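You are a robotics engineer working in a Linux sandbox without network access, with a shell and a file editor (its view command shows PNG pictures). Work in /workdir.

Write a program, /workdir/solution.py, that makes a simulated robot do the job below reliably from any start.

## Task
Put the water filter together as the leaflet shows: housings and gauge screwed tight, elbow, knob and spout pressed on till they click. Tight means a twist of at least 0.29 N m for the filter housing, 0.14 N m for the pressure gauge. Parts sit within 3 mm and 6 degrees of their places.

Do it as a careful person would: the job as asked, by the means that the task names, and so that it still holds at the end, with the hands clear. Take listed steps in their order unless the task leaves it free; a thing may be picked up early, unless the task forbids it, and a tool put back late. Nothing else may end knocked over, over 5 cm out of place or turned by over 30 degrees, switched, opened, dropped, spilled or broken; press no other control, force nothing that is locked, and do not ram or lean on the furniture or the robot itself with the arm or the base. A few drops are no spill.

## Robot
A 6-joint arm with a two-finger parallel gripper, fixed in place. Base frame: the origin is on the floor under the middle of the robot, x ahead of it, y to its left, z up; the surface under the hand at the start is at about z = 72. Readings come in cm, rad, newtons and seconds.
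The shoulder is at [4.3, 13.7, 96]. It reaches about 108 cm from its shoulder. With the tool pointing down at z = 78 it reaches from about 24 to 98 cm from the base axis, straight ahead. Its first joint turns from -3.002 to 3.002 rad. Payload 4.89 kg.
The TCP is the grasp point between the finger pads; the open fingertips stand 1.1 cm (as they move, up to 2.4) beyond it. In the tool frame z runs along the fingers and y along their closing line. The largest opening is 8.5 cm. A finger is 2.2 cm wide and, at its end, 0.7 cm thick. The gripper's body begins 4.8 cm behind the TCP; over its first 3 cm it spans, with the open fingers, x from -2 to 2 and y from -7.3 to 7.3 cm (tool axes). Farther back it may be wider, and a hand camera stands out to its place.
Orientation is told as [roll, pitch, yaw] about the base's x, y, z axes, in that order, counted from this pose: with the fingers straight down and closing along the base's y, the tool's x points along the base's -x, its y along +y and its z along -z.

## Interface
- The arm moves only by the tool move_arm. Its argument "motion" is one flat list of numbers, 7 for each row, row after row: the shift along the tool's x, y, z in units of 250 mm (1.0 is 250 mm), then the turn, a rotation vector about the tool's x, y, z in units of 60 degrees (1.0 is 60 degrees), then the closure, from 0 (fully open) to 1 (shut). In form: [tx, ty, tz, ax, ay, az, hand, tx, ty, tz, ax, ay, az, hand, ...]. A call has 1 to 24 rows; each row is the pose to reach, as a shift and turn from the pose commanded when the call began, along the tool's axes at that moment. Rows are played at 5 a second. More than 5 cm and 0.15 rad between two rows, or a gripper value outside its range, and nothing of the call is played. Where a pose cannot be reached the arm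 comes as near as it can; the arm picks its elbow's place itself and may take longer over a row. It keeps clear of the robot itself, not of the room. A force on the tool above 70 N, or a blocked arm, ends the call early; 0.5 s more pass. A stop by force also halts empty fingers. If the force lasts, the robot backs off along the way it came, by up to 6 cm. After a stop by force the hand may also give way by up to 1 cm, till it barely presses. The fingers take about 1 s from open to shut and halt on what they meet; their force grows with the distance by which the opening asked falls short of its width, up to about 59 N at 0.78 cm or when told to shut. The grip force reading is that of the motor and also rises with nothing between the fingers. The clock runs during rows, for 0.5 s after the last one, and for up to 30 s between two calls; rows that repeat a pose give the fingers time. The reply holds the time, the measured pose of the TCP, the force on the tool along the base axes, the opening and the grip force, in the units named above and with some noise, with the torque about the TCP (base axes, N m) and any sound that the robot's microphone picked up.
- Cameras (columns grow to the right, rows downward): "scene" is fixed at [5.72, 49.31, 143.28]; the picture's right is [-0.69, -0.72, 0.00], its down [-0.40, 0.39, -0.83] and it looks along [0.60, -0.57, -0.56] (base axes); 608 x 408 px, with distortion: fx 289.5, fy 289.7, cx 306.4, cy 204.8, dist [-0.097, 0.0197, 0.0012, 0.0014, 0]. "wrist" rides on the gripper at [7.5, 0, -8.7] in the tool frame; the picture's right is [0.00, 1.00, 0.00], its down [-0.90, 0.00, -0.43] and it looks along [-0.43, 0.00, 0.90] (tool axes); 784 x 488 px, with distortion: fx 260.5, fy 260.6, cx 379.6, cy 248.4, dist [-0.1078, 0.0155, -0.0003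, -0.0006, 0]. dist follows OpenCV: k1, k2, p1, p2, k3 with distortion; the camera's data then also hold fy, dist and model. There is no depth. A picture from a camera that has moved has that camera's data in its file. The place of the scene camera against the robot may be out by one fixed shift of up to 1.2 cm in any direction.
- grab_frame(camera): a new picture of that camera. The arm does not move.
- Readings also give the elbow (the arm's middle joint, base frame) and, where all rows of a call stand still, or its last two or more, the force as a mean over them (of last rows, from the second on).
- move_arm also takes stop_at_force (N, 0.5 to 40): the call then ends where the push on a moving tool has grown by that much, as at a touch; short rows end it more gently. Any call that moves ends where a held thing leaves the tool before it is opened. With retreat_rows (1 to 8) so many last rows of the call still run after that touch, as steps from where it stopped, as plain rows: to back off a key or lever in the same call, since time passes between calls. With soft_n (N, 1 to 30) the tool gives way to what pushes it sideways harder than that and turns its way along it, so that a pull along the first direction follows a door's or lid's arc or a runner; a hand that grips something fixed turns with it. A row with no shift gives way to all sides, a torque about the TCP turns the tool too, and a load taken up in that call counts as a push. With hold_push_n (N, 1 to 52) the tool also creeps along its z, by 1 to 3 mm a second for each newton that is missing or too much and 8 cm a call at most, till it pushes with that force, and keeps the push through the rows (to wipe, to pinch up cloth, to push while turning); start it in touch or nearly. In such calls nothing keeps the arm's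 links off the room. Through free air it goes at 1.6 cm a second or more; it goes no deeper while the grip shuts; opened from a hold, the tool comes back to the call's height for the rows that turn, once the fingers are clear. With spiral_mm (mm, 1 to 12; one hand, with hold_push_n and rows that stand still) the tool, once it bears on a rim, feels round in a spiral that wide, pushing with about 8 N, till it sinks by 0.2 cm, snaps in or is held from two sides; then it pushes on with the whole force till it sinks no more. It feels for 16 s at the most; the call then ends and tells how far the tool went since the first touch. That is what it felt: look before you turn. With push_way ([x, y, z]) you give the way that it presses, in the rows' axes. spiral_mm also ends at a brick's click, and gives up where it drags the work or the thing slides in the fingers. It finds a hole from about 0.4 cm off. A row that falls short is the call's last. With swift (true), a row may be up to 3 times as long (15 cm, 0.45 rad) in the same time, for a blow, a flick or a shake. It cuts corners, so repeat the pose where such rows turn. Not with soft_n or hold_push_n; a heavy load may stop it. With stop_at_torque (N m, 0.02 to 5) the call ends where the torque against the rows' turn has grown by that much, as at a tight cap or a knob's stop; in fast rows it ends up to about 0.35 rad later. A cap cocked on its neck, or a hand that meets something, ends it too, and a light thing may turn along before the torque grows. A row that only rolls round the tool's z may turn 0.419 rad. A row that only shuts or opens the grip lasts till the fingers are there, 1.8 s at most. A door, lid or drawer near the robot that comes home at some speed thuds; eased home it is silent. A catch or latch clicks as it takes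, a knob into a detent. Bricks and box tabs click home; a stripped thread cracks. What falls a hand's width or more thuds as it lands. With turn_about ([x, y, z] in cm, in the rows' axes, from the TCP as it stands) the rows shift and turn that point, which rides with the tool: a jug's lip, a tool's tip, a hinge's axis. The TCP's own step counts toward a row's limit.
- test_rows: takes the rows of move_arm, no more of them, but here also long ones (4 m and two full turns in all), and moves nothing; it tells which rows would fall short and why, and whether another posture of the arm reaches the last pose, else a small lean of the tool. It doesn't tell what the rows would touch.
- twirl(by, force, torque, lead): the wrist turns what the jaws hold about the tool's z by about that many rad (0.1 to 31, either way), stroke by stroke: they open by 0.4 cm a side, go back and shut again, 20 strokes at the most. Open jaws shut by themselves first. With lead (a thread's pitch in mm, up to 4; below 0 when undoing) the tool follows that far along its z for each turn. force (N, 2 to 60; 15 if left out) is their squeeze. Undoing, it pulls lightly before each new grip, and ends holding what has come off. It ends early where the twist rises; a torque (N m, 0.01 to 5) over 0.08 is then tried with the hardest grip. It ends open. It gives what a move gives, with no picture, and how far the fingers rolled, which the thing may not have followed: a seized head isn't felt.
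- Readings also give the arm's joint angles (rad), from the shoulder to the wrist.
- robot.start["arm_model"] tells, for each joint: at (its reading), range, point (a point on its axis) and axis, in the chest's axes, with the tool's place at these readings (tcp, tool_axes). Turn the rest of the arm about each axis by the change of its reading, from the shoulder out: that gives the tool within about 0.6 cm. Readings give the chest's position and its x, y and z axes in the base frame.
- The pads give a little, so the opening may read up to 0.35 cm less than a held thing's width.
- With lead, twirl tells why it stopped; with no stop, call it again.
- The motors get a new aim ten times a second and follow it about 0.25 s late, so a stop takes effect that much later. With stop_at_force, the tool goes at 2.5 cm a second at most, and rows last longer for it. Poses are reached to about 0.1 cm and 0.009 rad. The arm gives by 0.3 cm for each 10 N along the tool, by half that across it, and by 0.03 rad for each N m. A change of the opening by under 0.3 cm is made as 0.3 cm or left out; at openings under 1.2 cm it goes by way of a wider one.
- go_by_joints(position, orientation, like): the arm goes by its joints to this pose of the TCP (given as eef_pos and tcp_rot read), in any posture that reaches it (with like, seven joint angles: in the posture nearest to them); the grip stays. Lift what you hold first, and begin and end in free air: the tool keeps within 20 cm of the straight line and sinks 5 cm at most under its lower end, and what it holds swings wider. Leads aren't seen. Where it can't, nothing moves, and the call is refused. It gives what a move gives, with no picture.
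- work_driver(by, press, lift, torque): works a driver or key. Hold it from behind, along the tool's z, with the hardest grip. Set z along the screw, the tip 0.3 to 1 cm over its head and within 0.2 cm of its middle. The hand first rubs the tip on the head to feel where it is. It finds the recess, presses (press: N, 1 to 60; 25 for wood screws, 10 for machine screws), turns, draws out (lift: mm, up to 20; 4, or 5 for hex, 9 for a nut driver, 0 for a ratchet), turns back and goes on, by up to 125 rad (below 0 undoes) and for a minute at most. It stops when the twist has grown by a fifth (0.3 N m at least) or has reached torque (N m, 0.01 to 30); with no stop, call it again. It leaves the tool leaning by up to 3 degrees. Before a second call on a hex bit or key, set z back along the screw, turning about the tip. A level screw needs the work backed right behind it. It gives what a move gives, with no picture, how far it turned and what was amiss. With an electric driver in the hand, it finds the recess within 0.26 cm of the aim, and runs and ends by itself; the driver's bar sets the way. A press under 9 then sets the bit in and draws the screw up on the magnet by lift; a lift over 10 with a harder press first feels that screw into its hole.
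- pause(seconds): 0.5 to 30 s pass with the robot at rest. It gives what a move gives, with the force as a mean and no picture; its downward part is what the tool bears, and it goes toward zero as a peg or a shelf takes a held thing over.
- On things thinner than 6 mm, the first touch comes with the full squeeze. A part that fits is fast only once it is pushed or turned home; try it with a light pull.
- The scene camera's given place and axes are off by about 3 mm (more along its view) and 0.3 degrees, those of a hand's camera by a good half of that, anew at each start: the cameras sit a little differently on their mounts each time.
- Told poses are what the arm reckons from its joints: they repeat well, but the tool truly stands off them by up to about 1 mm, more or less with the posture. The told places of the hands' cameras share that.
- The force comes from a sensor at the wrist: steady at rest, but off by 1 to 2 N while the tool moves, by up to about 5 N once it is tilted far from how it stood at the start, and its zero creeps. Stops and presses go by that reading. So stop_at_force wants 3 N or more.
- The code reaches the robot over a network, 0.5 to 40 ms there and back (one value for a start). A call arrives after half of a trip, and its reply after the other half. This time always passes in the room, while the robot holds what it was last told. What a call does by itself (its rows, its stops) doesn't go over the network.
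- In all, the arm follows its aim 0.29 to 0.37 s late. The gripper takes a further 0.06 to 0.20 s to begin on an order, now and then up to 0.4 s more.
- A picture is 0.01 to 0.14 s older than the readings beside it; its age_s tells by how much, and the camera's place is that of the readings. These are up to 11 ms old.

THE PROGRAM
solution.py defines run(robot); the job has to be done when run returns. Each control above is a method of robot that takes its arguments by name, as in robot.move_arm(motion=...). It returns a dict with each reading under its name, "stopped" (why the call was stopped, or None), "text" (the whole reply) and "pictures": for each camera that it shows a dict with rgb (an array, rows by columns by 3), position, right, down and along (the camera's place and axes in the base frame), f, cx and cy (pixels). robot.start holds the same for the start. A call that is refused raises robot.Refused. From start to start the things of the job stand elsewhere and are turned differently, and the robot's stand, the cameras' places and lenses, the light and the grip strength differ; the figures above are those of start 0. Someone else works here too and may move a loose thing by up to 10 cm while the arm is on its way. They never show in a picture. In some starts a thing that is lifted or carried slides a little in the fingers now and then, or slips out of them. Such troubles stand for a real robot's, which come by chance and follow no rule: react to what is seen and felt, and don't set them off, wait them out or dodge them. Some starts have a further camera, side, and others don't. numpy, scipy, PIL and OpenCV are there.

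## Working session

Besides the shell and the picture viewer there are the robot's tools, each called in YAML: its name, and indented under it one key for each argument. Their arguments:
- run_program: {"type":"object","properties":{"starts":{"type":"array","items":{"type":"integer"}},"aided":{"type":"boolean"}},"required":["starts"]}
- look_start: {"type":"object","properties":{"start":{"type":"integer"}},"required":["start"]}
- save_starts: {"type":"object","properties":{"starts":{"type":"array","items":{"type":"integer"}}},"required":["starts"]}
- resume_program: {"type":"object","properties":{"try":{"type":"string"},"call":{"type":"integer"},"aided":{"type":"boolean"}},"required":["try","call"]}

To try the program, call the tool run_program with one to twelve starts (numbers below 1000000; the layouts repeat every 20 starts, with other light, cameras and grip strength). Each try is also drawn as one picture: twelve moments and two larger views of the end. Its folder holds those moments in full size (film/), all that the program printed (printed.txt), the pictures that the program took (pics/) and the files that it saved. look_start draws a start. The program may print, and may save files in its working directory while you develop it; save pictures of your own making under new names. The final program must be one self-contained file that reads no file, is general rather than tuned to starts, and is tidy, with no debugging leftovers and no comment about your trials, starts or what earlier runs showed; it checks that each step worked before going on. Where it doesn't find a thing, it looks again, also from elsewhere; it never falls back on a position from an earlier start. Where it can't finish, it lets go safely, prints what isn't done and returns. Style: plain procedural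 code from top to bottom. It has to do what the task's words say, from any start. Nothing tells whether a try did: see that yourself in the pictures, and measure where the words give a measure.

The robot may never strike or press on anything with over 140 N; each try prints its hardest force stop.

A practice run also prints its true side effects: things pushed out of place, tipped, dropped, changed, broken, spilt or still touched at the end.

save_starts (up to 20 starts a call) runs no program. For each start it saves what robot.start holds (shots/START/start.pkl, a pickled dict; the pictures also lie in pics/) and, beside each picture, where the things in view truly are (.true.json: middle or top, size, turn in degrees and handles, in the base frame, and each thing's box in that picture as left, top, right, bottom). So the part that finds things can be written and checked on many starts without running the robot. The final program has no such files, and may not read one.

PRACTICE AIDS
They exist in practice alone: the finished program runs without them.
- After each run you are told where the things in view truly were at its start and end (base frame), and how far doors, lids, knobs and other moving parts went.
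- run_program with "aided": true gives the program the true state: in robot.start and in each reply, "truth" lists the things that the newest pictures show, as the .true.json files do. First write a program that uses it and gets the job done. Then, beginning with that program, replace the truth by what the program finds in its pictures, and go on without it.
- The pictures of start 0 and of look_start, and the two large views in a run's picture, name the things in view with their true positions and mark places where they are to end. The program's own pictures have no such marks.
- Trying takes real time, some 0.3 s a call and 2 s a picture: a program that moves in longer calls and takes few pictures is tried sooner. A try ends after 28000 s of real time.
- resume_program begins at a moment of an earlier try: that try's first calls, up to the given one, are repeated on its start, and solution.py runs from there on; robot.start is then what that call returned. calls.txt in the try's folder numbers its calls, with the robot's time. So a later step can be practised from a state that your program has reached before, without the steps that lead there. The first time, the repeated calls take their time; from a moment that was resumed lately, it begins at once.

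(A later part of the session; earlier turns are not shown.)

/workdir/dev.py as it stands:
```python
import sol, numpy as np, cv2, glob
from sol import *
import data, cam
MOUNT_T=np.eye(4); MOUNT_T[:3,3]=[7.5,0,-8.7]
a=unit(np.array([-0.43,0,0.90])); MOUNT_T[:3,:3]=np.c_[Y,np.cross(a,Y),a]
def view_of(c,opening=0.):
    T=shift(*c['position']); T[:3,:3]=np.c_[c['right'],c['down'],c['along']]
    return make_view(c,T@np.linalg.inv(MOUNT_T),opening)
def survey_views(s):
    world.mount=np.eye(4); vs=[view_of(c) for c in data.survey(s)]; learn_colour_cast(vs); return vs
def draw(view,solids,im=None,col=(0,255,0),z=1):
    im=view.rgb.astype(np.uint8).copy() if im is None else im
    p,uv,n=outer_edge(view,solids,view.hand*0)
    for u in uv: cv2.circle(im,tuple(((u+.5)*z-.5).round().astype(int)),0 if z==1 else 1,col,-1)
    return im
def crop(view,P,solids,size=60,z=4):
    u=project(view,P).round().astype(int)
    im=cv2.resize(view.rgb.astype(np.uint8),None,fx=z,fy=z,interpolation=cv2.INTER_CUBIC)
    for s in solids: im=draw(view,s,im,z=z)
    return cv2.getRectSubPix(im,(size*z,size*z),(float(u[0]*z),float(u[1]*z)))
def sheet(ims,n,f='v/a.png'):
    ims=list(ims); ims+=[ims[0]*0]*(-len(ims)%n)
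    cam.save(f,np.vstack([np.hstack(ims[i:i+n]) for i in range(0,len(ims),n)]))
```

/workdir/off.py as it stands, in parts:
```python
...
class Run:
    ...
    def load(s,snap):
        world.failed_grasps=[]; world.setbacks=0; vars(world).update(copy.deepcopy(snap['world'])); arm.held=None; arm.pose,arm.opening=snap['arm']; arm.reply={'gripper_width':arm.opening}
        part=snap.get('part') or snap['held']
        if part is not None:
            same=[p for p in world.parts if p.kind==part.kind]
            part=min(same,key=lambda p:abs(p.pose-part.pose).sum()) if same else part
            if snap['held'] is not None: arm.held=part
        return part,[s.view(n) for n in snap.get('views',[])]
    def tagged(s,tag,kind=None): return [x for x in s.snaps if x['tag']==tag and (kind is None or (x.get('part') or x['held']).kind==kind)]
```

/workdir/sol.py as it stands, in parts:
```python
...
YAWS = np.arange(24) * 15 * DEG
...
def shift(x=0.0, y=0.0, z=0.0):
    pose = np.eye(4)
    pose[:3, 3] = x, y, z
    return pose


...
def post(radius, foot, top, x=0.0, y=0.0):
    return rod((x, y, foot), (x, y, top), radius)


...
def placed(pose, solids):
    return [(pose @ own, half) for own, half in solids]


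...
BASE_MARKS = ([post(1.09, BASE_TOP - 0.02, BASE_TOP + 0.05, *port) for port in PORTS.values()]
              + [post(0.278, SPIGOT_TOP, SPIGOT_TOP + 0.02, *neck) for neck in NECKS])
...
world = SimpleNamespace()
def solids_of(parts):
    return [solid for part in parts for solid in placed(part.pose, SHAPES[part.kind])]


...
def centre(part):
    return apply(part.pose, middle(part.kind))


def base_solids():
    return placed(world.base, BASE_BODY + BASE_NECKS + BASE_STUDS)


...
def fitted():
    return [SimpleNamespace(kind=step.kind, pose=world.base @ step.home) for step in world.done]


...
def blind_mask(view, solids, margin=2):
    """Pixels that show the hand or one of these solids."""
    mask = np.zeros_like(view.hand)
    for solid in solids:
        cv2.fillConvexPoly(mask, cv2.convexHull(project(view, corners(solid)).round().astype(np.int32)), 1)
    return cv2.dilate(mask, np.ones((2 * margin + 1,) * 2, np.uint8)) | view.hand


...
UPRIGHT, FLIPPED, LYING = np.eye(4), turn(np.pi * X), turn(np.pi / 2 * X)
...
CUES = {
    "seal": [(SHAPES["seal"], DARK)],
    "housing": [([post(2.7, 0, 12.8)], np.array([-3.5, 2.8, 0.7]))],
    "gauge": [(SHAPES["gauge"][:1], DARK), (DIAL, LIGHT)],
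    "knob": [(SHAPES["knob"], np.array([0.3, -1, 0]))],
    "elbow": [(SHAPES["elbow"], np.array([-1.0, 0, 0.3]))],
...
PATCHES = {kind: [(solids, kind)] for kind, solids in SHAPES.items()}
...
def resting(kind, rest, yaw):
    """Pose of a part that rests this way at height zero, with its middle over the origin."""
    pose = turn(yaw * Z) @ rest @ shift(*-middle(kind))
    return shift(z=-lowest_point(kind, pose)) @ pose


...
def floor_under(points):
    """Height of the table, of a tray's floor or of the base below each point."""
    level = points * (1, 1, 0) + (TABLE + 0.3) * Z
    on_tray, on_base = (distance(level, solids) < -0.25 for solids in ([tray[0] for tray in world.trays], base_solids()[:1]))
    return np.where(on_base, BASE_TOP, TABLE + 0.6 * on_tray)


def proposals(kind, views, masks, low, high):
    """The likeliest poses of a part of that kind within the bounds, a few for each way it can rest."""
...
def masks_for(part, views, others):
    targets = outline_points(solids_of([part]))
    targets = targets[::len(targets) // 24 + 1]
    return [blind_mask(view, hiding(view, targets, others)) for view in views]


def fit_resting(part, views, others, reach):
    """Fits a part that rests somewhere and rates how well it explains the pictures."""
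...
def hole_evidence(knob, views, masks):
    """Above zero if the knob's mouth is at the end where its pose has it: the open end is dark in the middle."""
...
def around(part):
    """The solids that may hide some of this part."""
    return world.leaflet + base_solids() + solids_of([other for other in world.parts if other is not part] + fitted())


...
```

```bash
cd /workdir && for s in 11:softener 12:sediment; do echo "=== $s"; ./L 039_start${s%:*} | sed -n "/DROP ${s#*:}/,/GAVEUP ${s#*:}/p" | grep -v '^BASE\|^WITHDRAW\|^SURVEY\|^STEP' | cut -c1-170 | uniq -c -w 9 | head -50; done; for s in 0 4 9 11 12 19; do echo == $s; ./L 039_start$s | grep '^PRINT' | grep -v purpose | uniq -c; done
```

```text
=== 11:softener
      1 DROP softener [81.15 -36.47 82.77]
      1 PRINT softener dropped on purpose
      1    soft1.88 knob2.29 elbo2.30 hous2.26 hous2.29 hous1.88 gaug1.83 spou1.11
      1 TRUE [([73.4, -42.7, 73.9], 90)] FOUND ['[73.51 -42.79 73.62]']
      1 INSPECT 2s softener c[73.46 -42.71 73.90] tilt 91.6 head 85.6 ERR[0.06 -0.01 -0.00] ttilt 90.0 tyaw -94.0 merit 1.89 sup 0.64 agr 0.75 [247, 248, 249]
     11 PLAN none 0.1s
      1 DRAG False
      1 PRINT softener the softener cannot be gripped
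      1    soft1.88 knob2.26 elbo2.32 hous2.23 hous2.31 hous1.83 gaug1.82 spou1.12
      1 TRUE [([73.4, -42.7, 73.9], 90)] FOUND ['[73.47 -42.73 73.72]']
      1 INSPECT 2s softener c[73.48 -42.72 73.90] tilt 91.3 head 85.6 ERR[0.08 -0.02 -0.00] ttilt 90.0 tyaw -94.0 merit 1.89 sup 0.65 agr 0.74 [275, 276, 277]
     11 PLAN none 0.1s
      1 DRAG False
      1 PRINT softener the softener cannot be gripped
      1    soft1.88 knob2.26 elbo2.32 hous2.22 hous2.31 hous1.84 gaug1.80 spou1.11
      1 TRUE [([73.4, -42.7, 73.9], 90)] FOUND ['[73.48 -42.76 73.65]']
      1 INSPECT 2s softener c[73.47 -42.74 73.89] tilt 92.5 head 85.2 ERR[0.07 -0.04 -0.01] ttilt 90.0 tyaw -94.0 merit 1.88 sup 0.63 agr 0.75 [303, 304, 305]
     11 PLAN none 0.1s
      1 DRAG False
      1 PRINT softener the softener cannot be gripped
      1    soft1.90 knob2.26 elbo2.31 hous2.21 hous2.31 hous1.83 gaug1.81 spou1.10
      1 TRUE [([73.4, -42.7, 73.9], 90)] FOUND ['[73.49 -42.73 73.69]']
      1 INSPECT 2s softener c[73.46 -42.72 73.89] tilt 92.2 head 85.3 ERR[0.06 -0.02 -0.01] ttilt 90.0 tyaw -94.0 merit 1.88 sup 0.64 agr 0.74 [331, 332, 333]
     11 PLAN none 0.1s
      1 DRAG False
      1 PRINT softener the softener cannot be gripped
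      1 GAVEUP softener
=== 12:sediment
      1 DROP sediment [79.31 1.29 90.63]
      1 PRINT sediment dropped on purpose
      1 ONSEAT 1s sediment best 0.35 []
      1    soft2.05 knob2.10 elbo2.04 hous1.43 hous1.33 hous1.46 carb1.95 gaug1.74 spou1.20
      1 TRUE [([84.6, -5.5, 76.3], 94)] FOUND []
      1 PRINT sediment no sediment is to be seen
      1 ONSEAT 1s sediment best 0.35 []
      1    soft1.95 knob2.15 elbo2.06 hous1.37 hous1.38 hous1.41 carb1.93 gaug1.72 spou1.24
      1 TRUE [([84.6, -5.5, 76.3], 94)] FOUND []
      1 PRINT sediment no sediment is to be seen
      1    soft1.96 knob2.16 elbo2.07 hous1.36 hous1.35 hous1.39 carb1.92 gaug1.73 spou1.23
      1 TRUE [([84.6, -5.5, 76.3], 94)] FOUND []
      1 PRINT sediment no sediment is to be seen
      1 ONSEAT 1s sediment best 0.35 []
      1    soft1.95 knob2.17 elbo2.09 hous1.36 hous1.36 hous1.40 carb1.92 gaug1.73 spou1.22
      1 TRUE [([84.6, -5.5, 76.3], 94)] FOUND []
      1 PRINT sediment no sediment is to be seen
      1 GAVEUP sediment
== 0
      2 PRINT knob the knob was not gripped
      1 PRINT knob the knob does not go onto its seat
      5 PRINT elbow the fingers met something on their way to the elbow
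== 4
      4 PRINT elbow the elbow is not where it was
      1 PRINT spout the part slipped out of the fingers
== 9
      1 PRINT knob the part slipped out of the fingers
      1 PRINT knob no knob is to be seen
      2 PRINT knob the knob cannot be gripped
== 11
      1 PRINT sediment no sediment is to be seen
      1 PRINT carbon the part slipped out of the fingers
      4 PRINT softener the softener cannot be gripped
      2 PRINT housing the part slipped out of the fingers
      1 PRINT spout the spout seems to have moved
== 12
      1 PRINT seal the seal is not on its seat
      4 PRINT sediment no sediment is to be seen
== 19
      1 PRINT gauge the gauge does not go onto its seat
      1 PRINT gauge the part slipped out of the fingers
```

```bash
cd /workdir && cat runs/03[5-9]*/log.txt | grep '^ONSEAT' | awk '{print $3, $5, ($6=="[]"?"no":"YES")}' | sort | awk '{a[$1" "$3]=a[$1" "$3]" "$2} END{for(k in a) print k, a[k]}' | sort; grep -i knob all_truth.txt | head -22 | cut -c1-150
```

```text
['seal YES  18.04
['spout YES  -14.30 -14.71 -14.84 -14.92 -4.81 -5.75 -9.03 0.91 0.96 1.39
[]   YES YES YES YES YES YES YES
carbon no  0.00 0.02 0.03 0.03 0.06
gauge no  0.06 0.07 0.08
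housing YES  1.02
housing no  0.02 0.02 0.03 0.04 0.05 0.10 0.11
knob no  0.13 0.13 0.14 0.14 0.15 0.16 0.16
seal YES  1.11 1.36 1.42 1.45
seal no  0.21 0.22 0.22 0.23 0.23 0.24 0.25 0.25 0.26 0.28 0.30 0.35 0.36
sediment YES  0.61
sediment no  0.35 0.35 0.35 0.40 0.58
softener YES  1.42 1.52
softener no  0.03
spout YES  1.01 1.02 1.03 1.06 1.10 1.10
spout no  0.46 0.49
  valve knob          [67.4, -7.6, 73.7] [3.0, 3.0, 2.2] -1.0 0 72.6 
  valve knob          [76.1, -20.7, 73.7] [3.0, 3.0, 2.2] -112.0 0 72.6 
  valve knob          [70.7, -14.1, 73.7] [3.0, 3.0, 2.2] -156.0 0 72.6 
  valve knob          [68.8, -22.1, 73.7] [3.0, 3.0, 2.2] -9.0 0 72.6 
  valve knob          [78.0, -25.9, 73.7] [3.0, 3.0, 2.2] 145.0 0 72.6 
  valve knob          [75.4, -22.0, 73.7] [3.0, 3.0, 2.2] -124.0 0 72.6 
  valve knob          [63.5, -39.6, 73.7] [3.0, 3.0, 2.2] -16.0 0 72.6 
  valve knob          [70.4, -50.0, 73.1] [3.0, 3.0, 2.2] 77.0 0 72.0 
  valve knob          [95.3, -14.2, 73.1] [3.0, 3.0, 2.2] -60.0 0 72.0 
  valve knob          [74.2, -29.1, 73.7] [3.0, 3.0, 2.2] -141.0 0 72.6 
  valve knob          [65.4, -8.2, 73.1] [3.0, 3.0, 2.2] 33.0 0 72.0 
  valve knob          [49.7, 2.8, 73.1] [3.0, 3.0, 2.2] -132.0 0 72.0 
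  valve knob          [89.4, -33.0, 73.1] [3.0, 3.0, 2.2] -63.0 0 72.0 
  valve knob          [69.3, -40.3, 73.1] [3.0, 3.0, 2.2] -85.0 0 72.0 
  valve knob          [68.9, -8.9, 73.1] [3.0, 3.0, 2.2] -51.0 0 72.0 
  valve knob          [67.5, -19.1, 73.7] [3.0, 3.0, 2.2] 32.0 0 72.6 
  valve knob          [84.6, -34.9, 73.7] [3.0, 3.0, 2.2] -19.0 0 72.6 
  valve knob          [67.1, -39.3, 73.1] [3.0, 3.0, 2.2] -75.0 0 72.0 
  valve knob          [76.9, -31.6, 73.7] [3.0, 3.0, 2.2] 118.0 0 72.6 
  valve knob          [81.4, -14.5, 73.7] [3.0, 3.0, 2.2] -26.0 0 72.6 
```

```bash
cd /workdir && grep -H 'ONSEAT.*sediment best 0.\(61\|58\)' runs/03[5-9]*/log.txt | cut -c1-220; cat > t34.py <<'E'
from off import *
ims=[]
for pre in ('039_start0','039_start9','039_start4','039_start11','039_start12','039_start19'):
    R=Run(pre)
    for S in R.tagged('inspect','knob'):
        part,views=R.load(S); T=[t for t in S['truth'] if 'knob' in t['name']][0]
        others=[p for p in world.parts if p is not part]
        fixed = world.leaflet + base_solids()[1:] + solids_of(others + fitted())
        masks=[blind_mask(v,fixed+placed(world.base, BASE_MARKS),3) for v in views]
        c=centre(part)[:2]; out=[]
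        for s,p in proposals('knob',views,masks,c-12,c+12):
            q=SimpleNamespace(kind='knob',pose=p); m=fit_resting(q,views,fixed+base_solids()[:1],0.8)
            out.append('t%.0f s%.2f sup%.2f agr%.2f'%(np.degrees(np.arccos(q.pose[2,2])),s,q.support,q.score))
        print(pre[4:],T['centre'],T['tilt'],' | '.join(out))
        if T['tilt']>10 and len(ims)<18: ims+=[crop(v,np.array(T['centre']),[],size=70,z=3) for v in views]
sheet(ims,6)
E
python3 t34.py
```

```text
runs/039_start11/log.txt:ONSEAT 1s sediment best 0.58 []
runs/039_start11/log.txt:ONSEAT 1s sediment best 0.61 ['sediment c[79.96 17.31 82.28] tilt 0.0 head 0.0 ERR[-0.04 0.11 -0.02] ttilt 0.0 tyaw -73.0 merit 0.61']
start0 [67.4, -7.6, 73.7] 0 t0 s0.81 sup0.58 agr0.80 | t85 s0.78 sup0.47 agr0.82 | t87 s0.78 sup0.44 agr0.80 | t88 s0.75 sup0.47 agr0.81
start0 [68.0, -7.2, 73.7] 180 t84 s0.76 sup0.53 agr0.82 | t86 s0.75 sup0.47 agr0.79 | t0 s0.75 sup0.59 agr0.81 | t88 s0.72 sup0.47 agr0.82
start0 [48.6, 4.4, 73.5] 86 t0 s0.85 sup0.50 agr0.79 | t89 s0.81 sup0.66 agr0.86 | t90 s0.80 sup0.65 agr0.85 | t84 s0.78 sup0.50 agr0.80
start0 [48.5, 4.3, 73.5] 86 t0 s0.86 sup0.52 agr0.79 | t88 s0.81 sup0.64 agr0.85 | t91 s0.80 sup0.64 agr0.86 | t86 s0.79 sup0.47 agr0.78
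start0 [49.0, 4.3, 73.5] 86 t0 s0.84 sup0.50 agr0.79 | t87 s0.80 sup0.66 agr0.85 | t85 s0.78 sup0.51 agr0.78 | t86 s0.77 sup0.52 agr0.77
start0 [47.8, 4.7, 73.5] 86 t0 s0.80 sup0.52 agr0.78 | t91 s0.76 sup0.64 agr0.87 | t89 s0.72 sup0.39 agr0.72 | t91 s0.71 sup0.64 agr0.87
start9 [74.2, -29.1, 73.7] 0 t0 s0.81 sup0.55 agr0.82 | t87 s0.81 sup0.46 agr0.85 | t91 s0.80 sup0.47 agr0.85 | t92 s0.78 sup0.43 agr0.83
start9 [70.9, -24.6, 74.1] 90 t86 s0.78 sup0.47 agr0.80 | t87 s0.75 sup0.38 agr0.70 | t0 s0.74 sup0.43 agr0.78 | t82 s0.74 sup0.47 agr0.80
start9 [71.4, 3.0, 77.0] 86 t0 s0.79 sup0.42 agr0.75 | t91 s0.77 sup0.47 agr0.82 | t90 s0.76 sup0.42 agr0.74 | t90 s0.75 sup0.43 agr0.74
start9 [71.4, 3.0, 77.0] 86 t89 s0.80 sup0.48 agr0.83 | t0 s0.79 sup0.40 agr0.77 | t89 s0.79 sup0.36 agr0.68 | t91 s0.77 sup0.47 agr0.83
start9 [71.3, 3.0, 77.0] 86 t0 s0.82 sup0.40 agr0.74 | t83 s0.81 sup0.59 agr0.79 | t91 s0.79 sup0.44 agr0.73 | t89 s0.77 sup0.38 agr0.68
start9 [71.3, 3.0, 77.0] 86 t0 s0.81 sup0.38 agr0.75 | t93 s0.81 sup0.49 agr0.80 | t84 s0.80 sup0.57 agr0.80 | t87 s0.78 sup0.47 agr0.80
start9 [73.1, 3.5, 77.0] 90 t89 s0.76 sup0.39 agr0.73 | t0 s0.75 sup0.43 agr0.71 | t93 s0.73 sup0.45 agr0.75 | t89 s0.70 sup0.38 agr0.67
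start9 [75.4, 3.7, 77.0] 90 t0 s0.72 sup0.32 agr0.72 | t92 s0.70 sup0.39 agr0.75 | t89 s0.69 sup0.32 agr0.69 | t94 s0.67 sup0.55 agr0.88
start9 [75.4, 3.7, 77.0] 90 t94 s0.75 sup0.43 agr0.75 | t0 s0.74 sup0.41 agr0.81 | t88 s0.74 sup0.47 agr0.85 | t92 s0.73 sup0.42 agr0.73
start4 [78.0, -25.9, 73.7] 0 t0 s0.80 sup0.55 agr0.82 | t87 s0.79 sup0.36 agr0.77 | t87 s0.79 sup0.48 agr0.82 | t85 s0.77 sup0.46 agr0.81
start4 [78.0, -26.0, 73.7] 0 t0 s0.79 sup0.55 agr0.82 | t88 s0.79 sup0.37 agr0.78 | t86 s0.78 sup0.47 agr0.82 | t85 s0.77 sup0.42 agr0.81
start11 [49.7, 2.8, 73.1] 0 t0 s0.86 sup0.61 agr0.85 | t90 s0.77 sup0.44 agr0.83 | t91 s0.76 sup0.43 agr0.83 | t90 s0.76 sup0.39 agr0.80
start11 [58.0, 3.1, 73.1] 0 t0 s0.82 sup0.65 agr0.84 | t86 s0.73 sup0.44 agr0.84 | t86 s0.73 sup0.48 agr0.84 | t88 s0.72 sup0.44 agr0.82
start12 [89.4, -33.0, 73.1] 0 t0 s0.88 sup0.62 agr0.83 | t91 s0.79 sup0.49 agr0.85 | t91 s0.79 sup0.48 agr0.86 | t91 s0.77 sup0.49 agr0.85
start12 [90.2, -34.7, 73.1] 0 t0 s0.87 sup0.59 agr0.83 | t92 s0.77 sup0.49 agr0.87 | t90 s0.77 sup0.49 agr0.83 | t91 s0.76 sup0.49 agr0.86
start19 [81.4, -14.5, 73.7] 0 t0 s0.80 sup0.58 agr0.82 | t89 s0.78 sup0.45 agr0.80 | t90 s0.78 sup0.41 agr0.80 | t89 s0.74 sup0.43 agr0.80
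start19 [81.4, -14.5, 73.7] 0 t0 s0.79 sup0.57 agr0.83 | t86 s0.78 sup0.47 agr0.82 | t89 s0.78 sup0.41 agr0.81 | t90 s0.75 sup0.43 agr0.81
```

View /workdir/v/a.png

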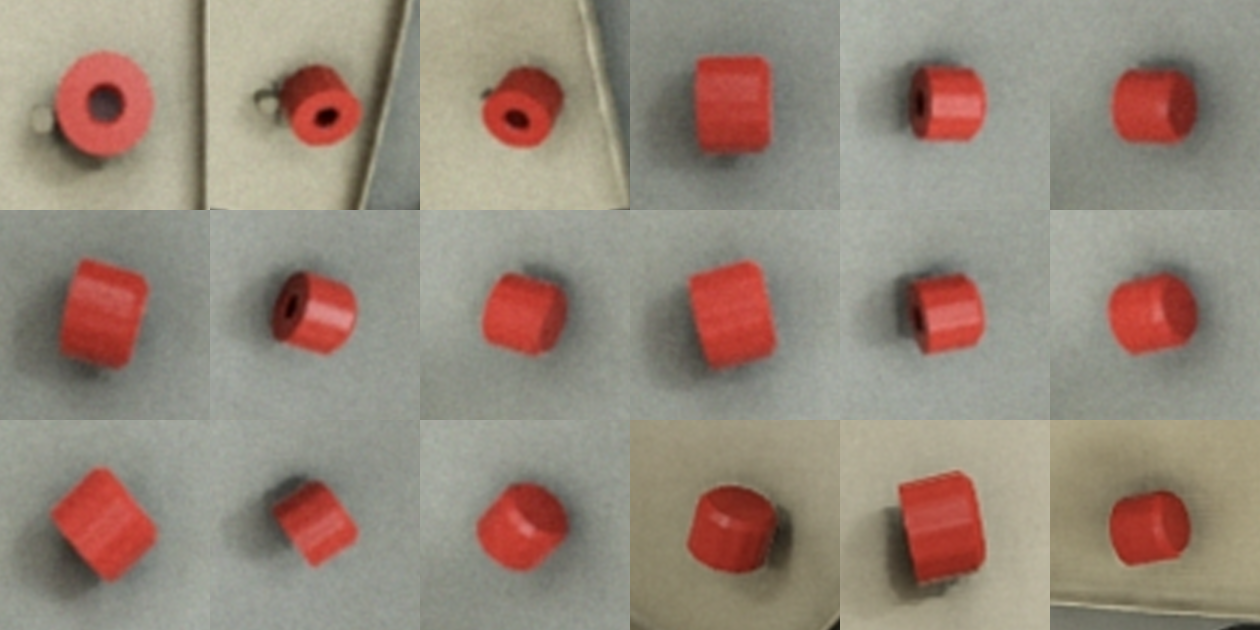

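```bash
cd /workdir && cat > t35.py <<'E'
from off import *
for name,shape in (('plain',[post(1.5,0,2.2)]),('cham',[post(1.5,0,1.9),post(1.25,1.9,2.2)]),('r1.46',[post(1.46,0,2.1)]),('r1.55',[post(1.55,0,2.0),post(1.3,1.9,2.25)])):
  CUES['knob']=[(shape,CUES['knob'][0][1])]; PATCHES['knob']=[(shape,'knob')]; print(name)
  for pre in ('039_start0','039_start9','039_start4','039_start11','039_start12','039_start19'):
    R=Run(pre)
    for S in R.tagged('inspect','knob'):
        part,views=R.load(S); T=[t for t in S['truth'] if 'knob' in t['name']][0]
        others=around(part); c=centre(part); place=np.r_[c[:2],floor_under(c)]; out=[]
        for rest,yaws in ((UPRIGHT,[0]),(LYING,YAWS[::2])):
            Q=[]
            for yaw in yaws:
                q=SimpleNamespace(kind='knob',pose=shift(*place)@resting('knob',rest,yaw)); q.m=fit_resting(q,views,others,0.8); Q.append(q)
            q=max(Q,key=lambda q:q.m)
            out.append('t%3.0f h%4.0f sup%.2f agr%.2f m%.2f ev%.2f'%(np.degrees(np.arccos(q.pose[2,2])),np.degrees(np.arctan2(q.pose[1,2],q.pose[0,2])),q.support,q.score,q.m,hole_evidence(q,views,masks_for(q,views,others))))
        print('  ',pre[9:],T['tilt'],T['yaw'],' | '.join(out))
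E
python3 t35.py > /tmp/o.txt; grep -A23 '^plain' /tmp/o.txt; grep -A23 '^cham' /tmp/o.txt; grep -A9 '^r1' /tmp/o.txt
```

```text
plain
   0 0 -1.0 t  0 h -85 sup0.58 agr0.80 m1.38 ev0.28 | t 84 h  65 sup0.48 agr0.83 m1.31 ev-0.04
   0 180 2.0 t  0 h -30 sup0.59 agr0.81 m1.40 ev-0.49 | t 96 h-115 sup0.53 agr0.83 m1.36 ev0.04
   0 86 3.0 t  0 h 150 sup0.50 agr0.79 m1.29 ev0.35 | t 89 h -91 sup0.66 agr0.86 m1.52 ev-0.12
   0 86 -13.0 t  0 h  88 sup0.52 agr0.79 m1.31 ev0.36 | t 91 h-105 sup0.64 agr0.86 m1.50 ev-0.06
   0 86 16.0 t  0 h-168 sup0.50 agr0.79 m1.30 ev0.41 | t 93 h 101 sup0.66 agr0.85 m1.51 ev0.05
   0 86 44.0 t  0 h  10 sup0.52 agr0.78 m1.29 ev0.40 | t 91 h -48 sup0.64 agr0.88 m1.52 ev-0.07
   9 0 -141.0 t  0 h  59 sup0.55 agr0.82 m1.37 ev0.27 | t 90 h  37 sup0.50 agr0.86 m1.36 ev-0.04
   9 90 12.0 t  0 h  57 sup0.43 agr0.78 m1.21 ev0.28 | t 94 h 101 sup0.61 agr0.84 m1.45 ev0.11
   9 86 78.0 t  0 h  74 sup0.42 agr0.75 m1.17 ev0.44 | t 89 h 180 sup0.49 agr0.82 m1.31 ev-0.22
   9 86 76.0 t  0 h-152 sup0.40 agr0.77 m1.17 ev0.43 | t 96 h 177 sup0.58 agr0.81 m1.40 ev-0.12
   9 86 77.0 t  0 h 139 sup0.40 agr0.74 m1.14 ev0.47 | t 83 h  -3 sup0.59 agr0.79 m1.38 ev0.04
   9 86 76.0 t  0 h-174 sup0.38 agr0.75 m1.13 ev0.47 | t 96 h 177 sup0.57 agr0.80 m1.37 ev-0.13
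   9 90 100.0 t  0 h-159 sup0.43 agr0.71 m1.14 ev0.55 | t 91 h  11 sup0.56 agr0.84 m1.40 ev0.18
   9 90 90.0 t  0 h -44 sup0.32 agr0.72 m1.05 ev0.20 | t 86 h-180 sup0.56 agr0.89 m1.45 ev-0.02
   9 90 90.0 t  0 h-155 sup0.36 agr0.78 m1.15 ev0.64 | t 90 h   1 sup0.51 agr0.85 m1.36 ev0.08
   4 0 145.0 t  0 h -19 sup0.55 agr0.82 m1.37 ev0.28 | t 93 h-114 sup0.47 agr0.82 m1.29 ev0.05
   4 0 145.0 t  0 h -16 sup0.55 agr0.82 m1.37 ev0.27 | t 86 h  63 sup0.47 agr0.82 m1.29 ev-0.03
   11 0 -132.0 t  0 h-102 sup0.61 agr0.85 m1.45 ev0.27 | t 94 h-122 sup0.49 agr0.85 m1.34 ev0.08
   11 0 -159.0 t  0 h -20 sup0.65 agr0.84 m1.49 ev0.27 | t 85 h  67 sup0.48 agr0.84 m1.33 ev-0.07
   12 0 -63.0 t  0 h-177 sup0.62 agr0.83 m1.45 ev0.28 | t 89 h -86 sup0.55 agr0.83 m1.38 ev-0.00
   12 0 -72.0 t  0 h 164 sup0.59 agr0.83 m1.42 ev0.27 | t 89 h-112 sup0.54 agr0.85 m1.39 ev-0.06
   19 0 -26.0 t  0 h  71 sup0.58 agr0.82 m1.41 ev0.25 | t 94 h 112 sup0.43 agr0.83 m1.26 ev0.07
   19 0 -27.0 t  0 h 134 sup0.57 agr0.83 m1.39 ev0.28 | t 86 h  68 sup0.47 agr0.82 m1.30 ev-0.07
cham
   0 0 -1.0 t  0 h -39 sup0.69 agr0.84 m1.52 ev0.29 | t 86 h-143 sup0.60 agr0.83 m1.43 ev0.10
   0 180 2.0 t  0 h-153 sup0.65 agr0.84 m1.49 ev-0.49 | t 84 h  62 sup0.57 agr0.85 m1.42 ev-0.04
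   0 86 3.0 t  0 h 154 sup0.50 agr0.81 m1.31 ev0.33 | t 88 h  90 sup0.71 agr0.88 m1.59 ev0.12
   0 86 -13.0 t  0 h 104 sup0.51 agr0.81 m1.32 ev0.38 | t 88 h  75 sup0.69 agr0.88 m1.57 ev0.14
   0 86 16.0 t  0 h-169 sup0.50 agr0.80 m1.30 ev0.40 | t 86 h 105 sup0.70 agr0.88 m1.58 ev0.08
   0 86 44.0 t  0 h 159 sup0.54 agr0.79 m1.33 ev0.41 | t 88 h 132 sup0.75 agr0.90 m1.65 ev0.08
   9 0 -141.0 t  0 h-123 sup0.67 agr0.86 m1.53 ev0.27 | t 86 h 146 sup0.60 agr0.86 m1.46 ev0.17
   9 90 12.0 t  0 h  70 sup0.47 agr0.78 m1.25 ev0.36 | t 90 h 101 sup0.70 agr0.88 m1.57 ev0.12
   9 86 78.0 t  0 h 121 sup0.48 agr0.73 m1.21 ev0.45 | t 91 h  -3 sup0.63 agr0.85 m1.48 ev0.22
   9 86 76.0 t  0 h 175 sup0.45 agr0.74 m1.18 ev0.48 | t 87 h  -2 sup0.71 agr0.84 m1.56 ev0.17
   9 86 77.0 t  0 h 163 sup0.45 agr0.73 m1.18 ev0.48 | t 86 h  -3 sup0.66 agr0.82 m1.48 ev0.13
   9 86 76.0 t  0 h 159 sup0.49 agr0.76 m1.25 ev0.48 | t 87 h  -3 sup0.67 agr0.83 m1.51 ev0.17
   9 90 100.0 t  0 h 161 sup0.45 agr0.74 m1.19 ev0.65 | t 91 h  10 sup0.65 agr0.87 m1.52 ev0.19
   9 90 90.0 t  0 h-146 sup0.28 agr0.79 m1.07 ev0.23 | t 94 h  -1 sup0.59 agr0.91 m1.51 ev0.12
   9 90 90.0 t  0 h -77 sup0.53 agr0.81 m1.34 ev0.66 | t 89 h   0 sup0.68 agr0.88 m1.56 ev0.18
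   4 0 145.0 t  0 h  -0 sup0.67 agr0.86 m1.52 ev0.28 | t 85 h -65 sup0.53 agr0.82 m1.36 ev-0.08
   4 0 145.0 t  0 h  20 sup0.66 agr0.86 m1.52 ev0.27 | t 87 h-144 sup0.54 agr0.82 m1.36 ev0.07
   11 0 -132.0 t  0 h -41 sup0.72 agr0.89 m1.61 ev0.27 | t 87 h  58 sup0.55 agr0.86 m1.41 ev-0.11
   11 0 -159.0 t  0 h -33 sup0.74 agr0.88 m1.63 ev0.27 | t 86 h-146 sup0.58 agr0.84 m1.42 ev0.07
   12 0 -63.0 t  0 h 168 sup0.72 agr0.87 m1.59 ev0.28 | t 84 h 179 sup0.60 agr0.88 m1.48 ev0.13
   12 0 -72.0 t  0 h 147 sup0.71 agr0.87 m1.58 ev0.27 | t 85 h 178 sup0.60 agr0.87 m1.46 ev0.16
   19 0 -26.0 t  0 h  64 sup0.68 agr0.86 m1.55 ev0.25 | t 88 h 144 sup0.57 agr0.81 m1.38 ev0.13
   19 0 -27.0 t  0 h  54 sup0.68 agr0.86 m1.55 ev0.27 | t 85 h  67 sup0.53 agr0.86 m1.39 ev-0.04
r1.46
   0 0 -1.0 t  0 h -67 sup0.70 agr0.85 m1.55 ev0.28 | t 89 h  40 sup0.52 agr0.83 m1.35 ev-0.09
   0 180 2.0 t  0 h-153 sup0.70 agr0.85 m1.54 ev-0.49 | t 96 h-116 sup0.52 agr0.85 m1.37 ev0.04
   0 86 3.0 t  0 h 160 sup0.51 agr0.81 m1.32 ev0.35 | t 94 h -89 sup0.75 agr0.89 m1.64 ev-0.10
   0 86 -13.0 t  0 h 106 sup0.52 agr0.81 m1.33 ev0.37 | t 94 h-105 sup0.73 agr0.89 m1.63 ev-0.05
   0 86 16.0 t  0 h 177 sup0.53 agr0.81 m1.34 ev0.40 | t 88 h 104 sup0.72 agr0.89 m1.61 ev0.13
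   0 86 44.0 t  0 h   5 sup0.56 agr0.80 m1.36 ev0.40 | t 90 h -48 sup0.74 agr0.91 m1.65 ev-0.06
   9 0 -141.0 t  0 h-103 sup0.64 agr0.87 m1.50 ev0.27 | t 90 h  32 sup0.53 agr0.88 m1.41 ev-0.03
   9 90 12.0 t  0 h  72 sup0.45 agr0.79 m1.25 ev0.32 | t 93 h 101 sup0.71 agr0.89 m1.60 ev0.11
   9 86 78.0 t  0 h 103 sup0.43 agr0.75 m1.18 ev0.44 | t 89 h  -2 sup0.64 agr0.86 m1.50 ev0.21
--
r1.55
   0 0 -1.0 t  0 h  53 sup0.49 agr0.78 m1.28 ev0.29 | t 85 h  64 sup0.53 agr0.82 m1.34 ev-0.04
   0 180 2.0 t  0 h -72 sup0.63 agr0.79 m1.42 ev-0.49 | t 84 h  63 sup0.57 agr0.81 m1.38 ev-0.04
   0 86 3.0 t  0 h 159 sup0.53 agr0.78 m1.31 ev0.34 | t 88 h  91 sup0.64 agr0.85 m1.49 ev0.12
   0 86 -13.0 t  0 h  99 sup0.54 agr0.78 m1.31 ev0.37 | t 92 h-103 sup0.63 agr0.84 m1.47 ev-0.06
   0 86 16.0 t  0 h-170 sup0.52 agr0.78 m1.30 ev0.40 | t 90 h 102 sup0.62 agr0.85 m1.46 ev0.08
   0 86 44.0 t  0 h  86 sup0.54 agr0.75 m1.29 ev0.41 | t 89 h 131 sup0.62 agr0.86 m1.48 ev0.07
   9 0 -141.0 t  0 h 150 sup0.56 agr0.81 m1.36 ev0.27 | t 90 h  29 sup0.55 agr0.85 m1.40 ev-0.03
   9 90 12.0 t  0 h  54 sup0.47 agr0.77 m1.24 ev0.33 | t 92 h 101 sup0.63 agr0.83 m1.46 ev0.12
   9 86 78.0 t  0 h  80 sup0.46 agr0.74 m1.20 ev0.44 | t 90 h-179 sup0.56 agr0.81 m1.38 ev-0.22
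```

```bash
cd /workdir && sed -i "s/^for name,shape in .*/for name,shape in (('a',[post(1.46,0,1.9),post(1.2,1.9,2.17)]),('b',[post(1.43,0,1.9),post(1.15,1.9,2.15)]),('c',[post(1.44,0,2.05)])):/" t35.py && python3 t35.py | awk 'NF==1{printf "\n%s: ",$1; next} {split($0,h,"|"); match(h[1],/m[0-9.]+/); a=substr(h[1],RSTART+1,RLENGTH-1); match(h[2],/m[0-9.]+/); b=substr(h[2],RSTART+1,RLENGTH-1); printf "%s%.2f ", ($2>10&&$2<170?"L":"U"), a-b}'
```

```text
a: U0.19 U0.06 L-0.36 L-0.33 L-0.36 L-0.38 U0.10 L-0.43 L-0.40 L-0.46 L-0.43 L-0.39 L-0.41 L-0.60 L-0.26 U0.22 U0.21 U0.33 U0.27 U0.14 U0.17 U0.21 U0.23 
b: U0.22 U0.06 L-0.40 L-0.35 L-0.39 L-0.36 U0.14 L-0.46 L-0.48 L-0.48 L-0.48 L-0.44 L-0.51 L-0.56 L-0.31 U0.21 U0.19 U0.31 U0.25 U0.15 U0.18 U0.23 U0.24 
c: U0.23 U0.20 L-0.38 L-0.35 L-0.31 L-0.32 U0.18 L-0.36 L-0.42 L-0.41 L-0.44 L-0.31 L-0.42 L-0.56 L-0.37 U0.27 U0.28 U0.38 U0.28 U0.27 U0.23 U0.25 U0.30 
```

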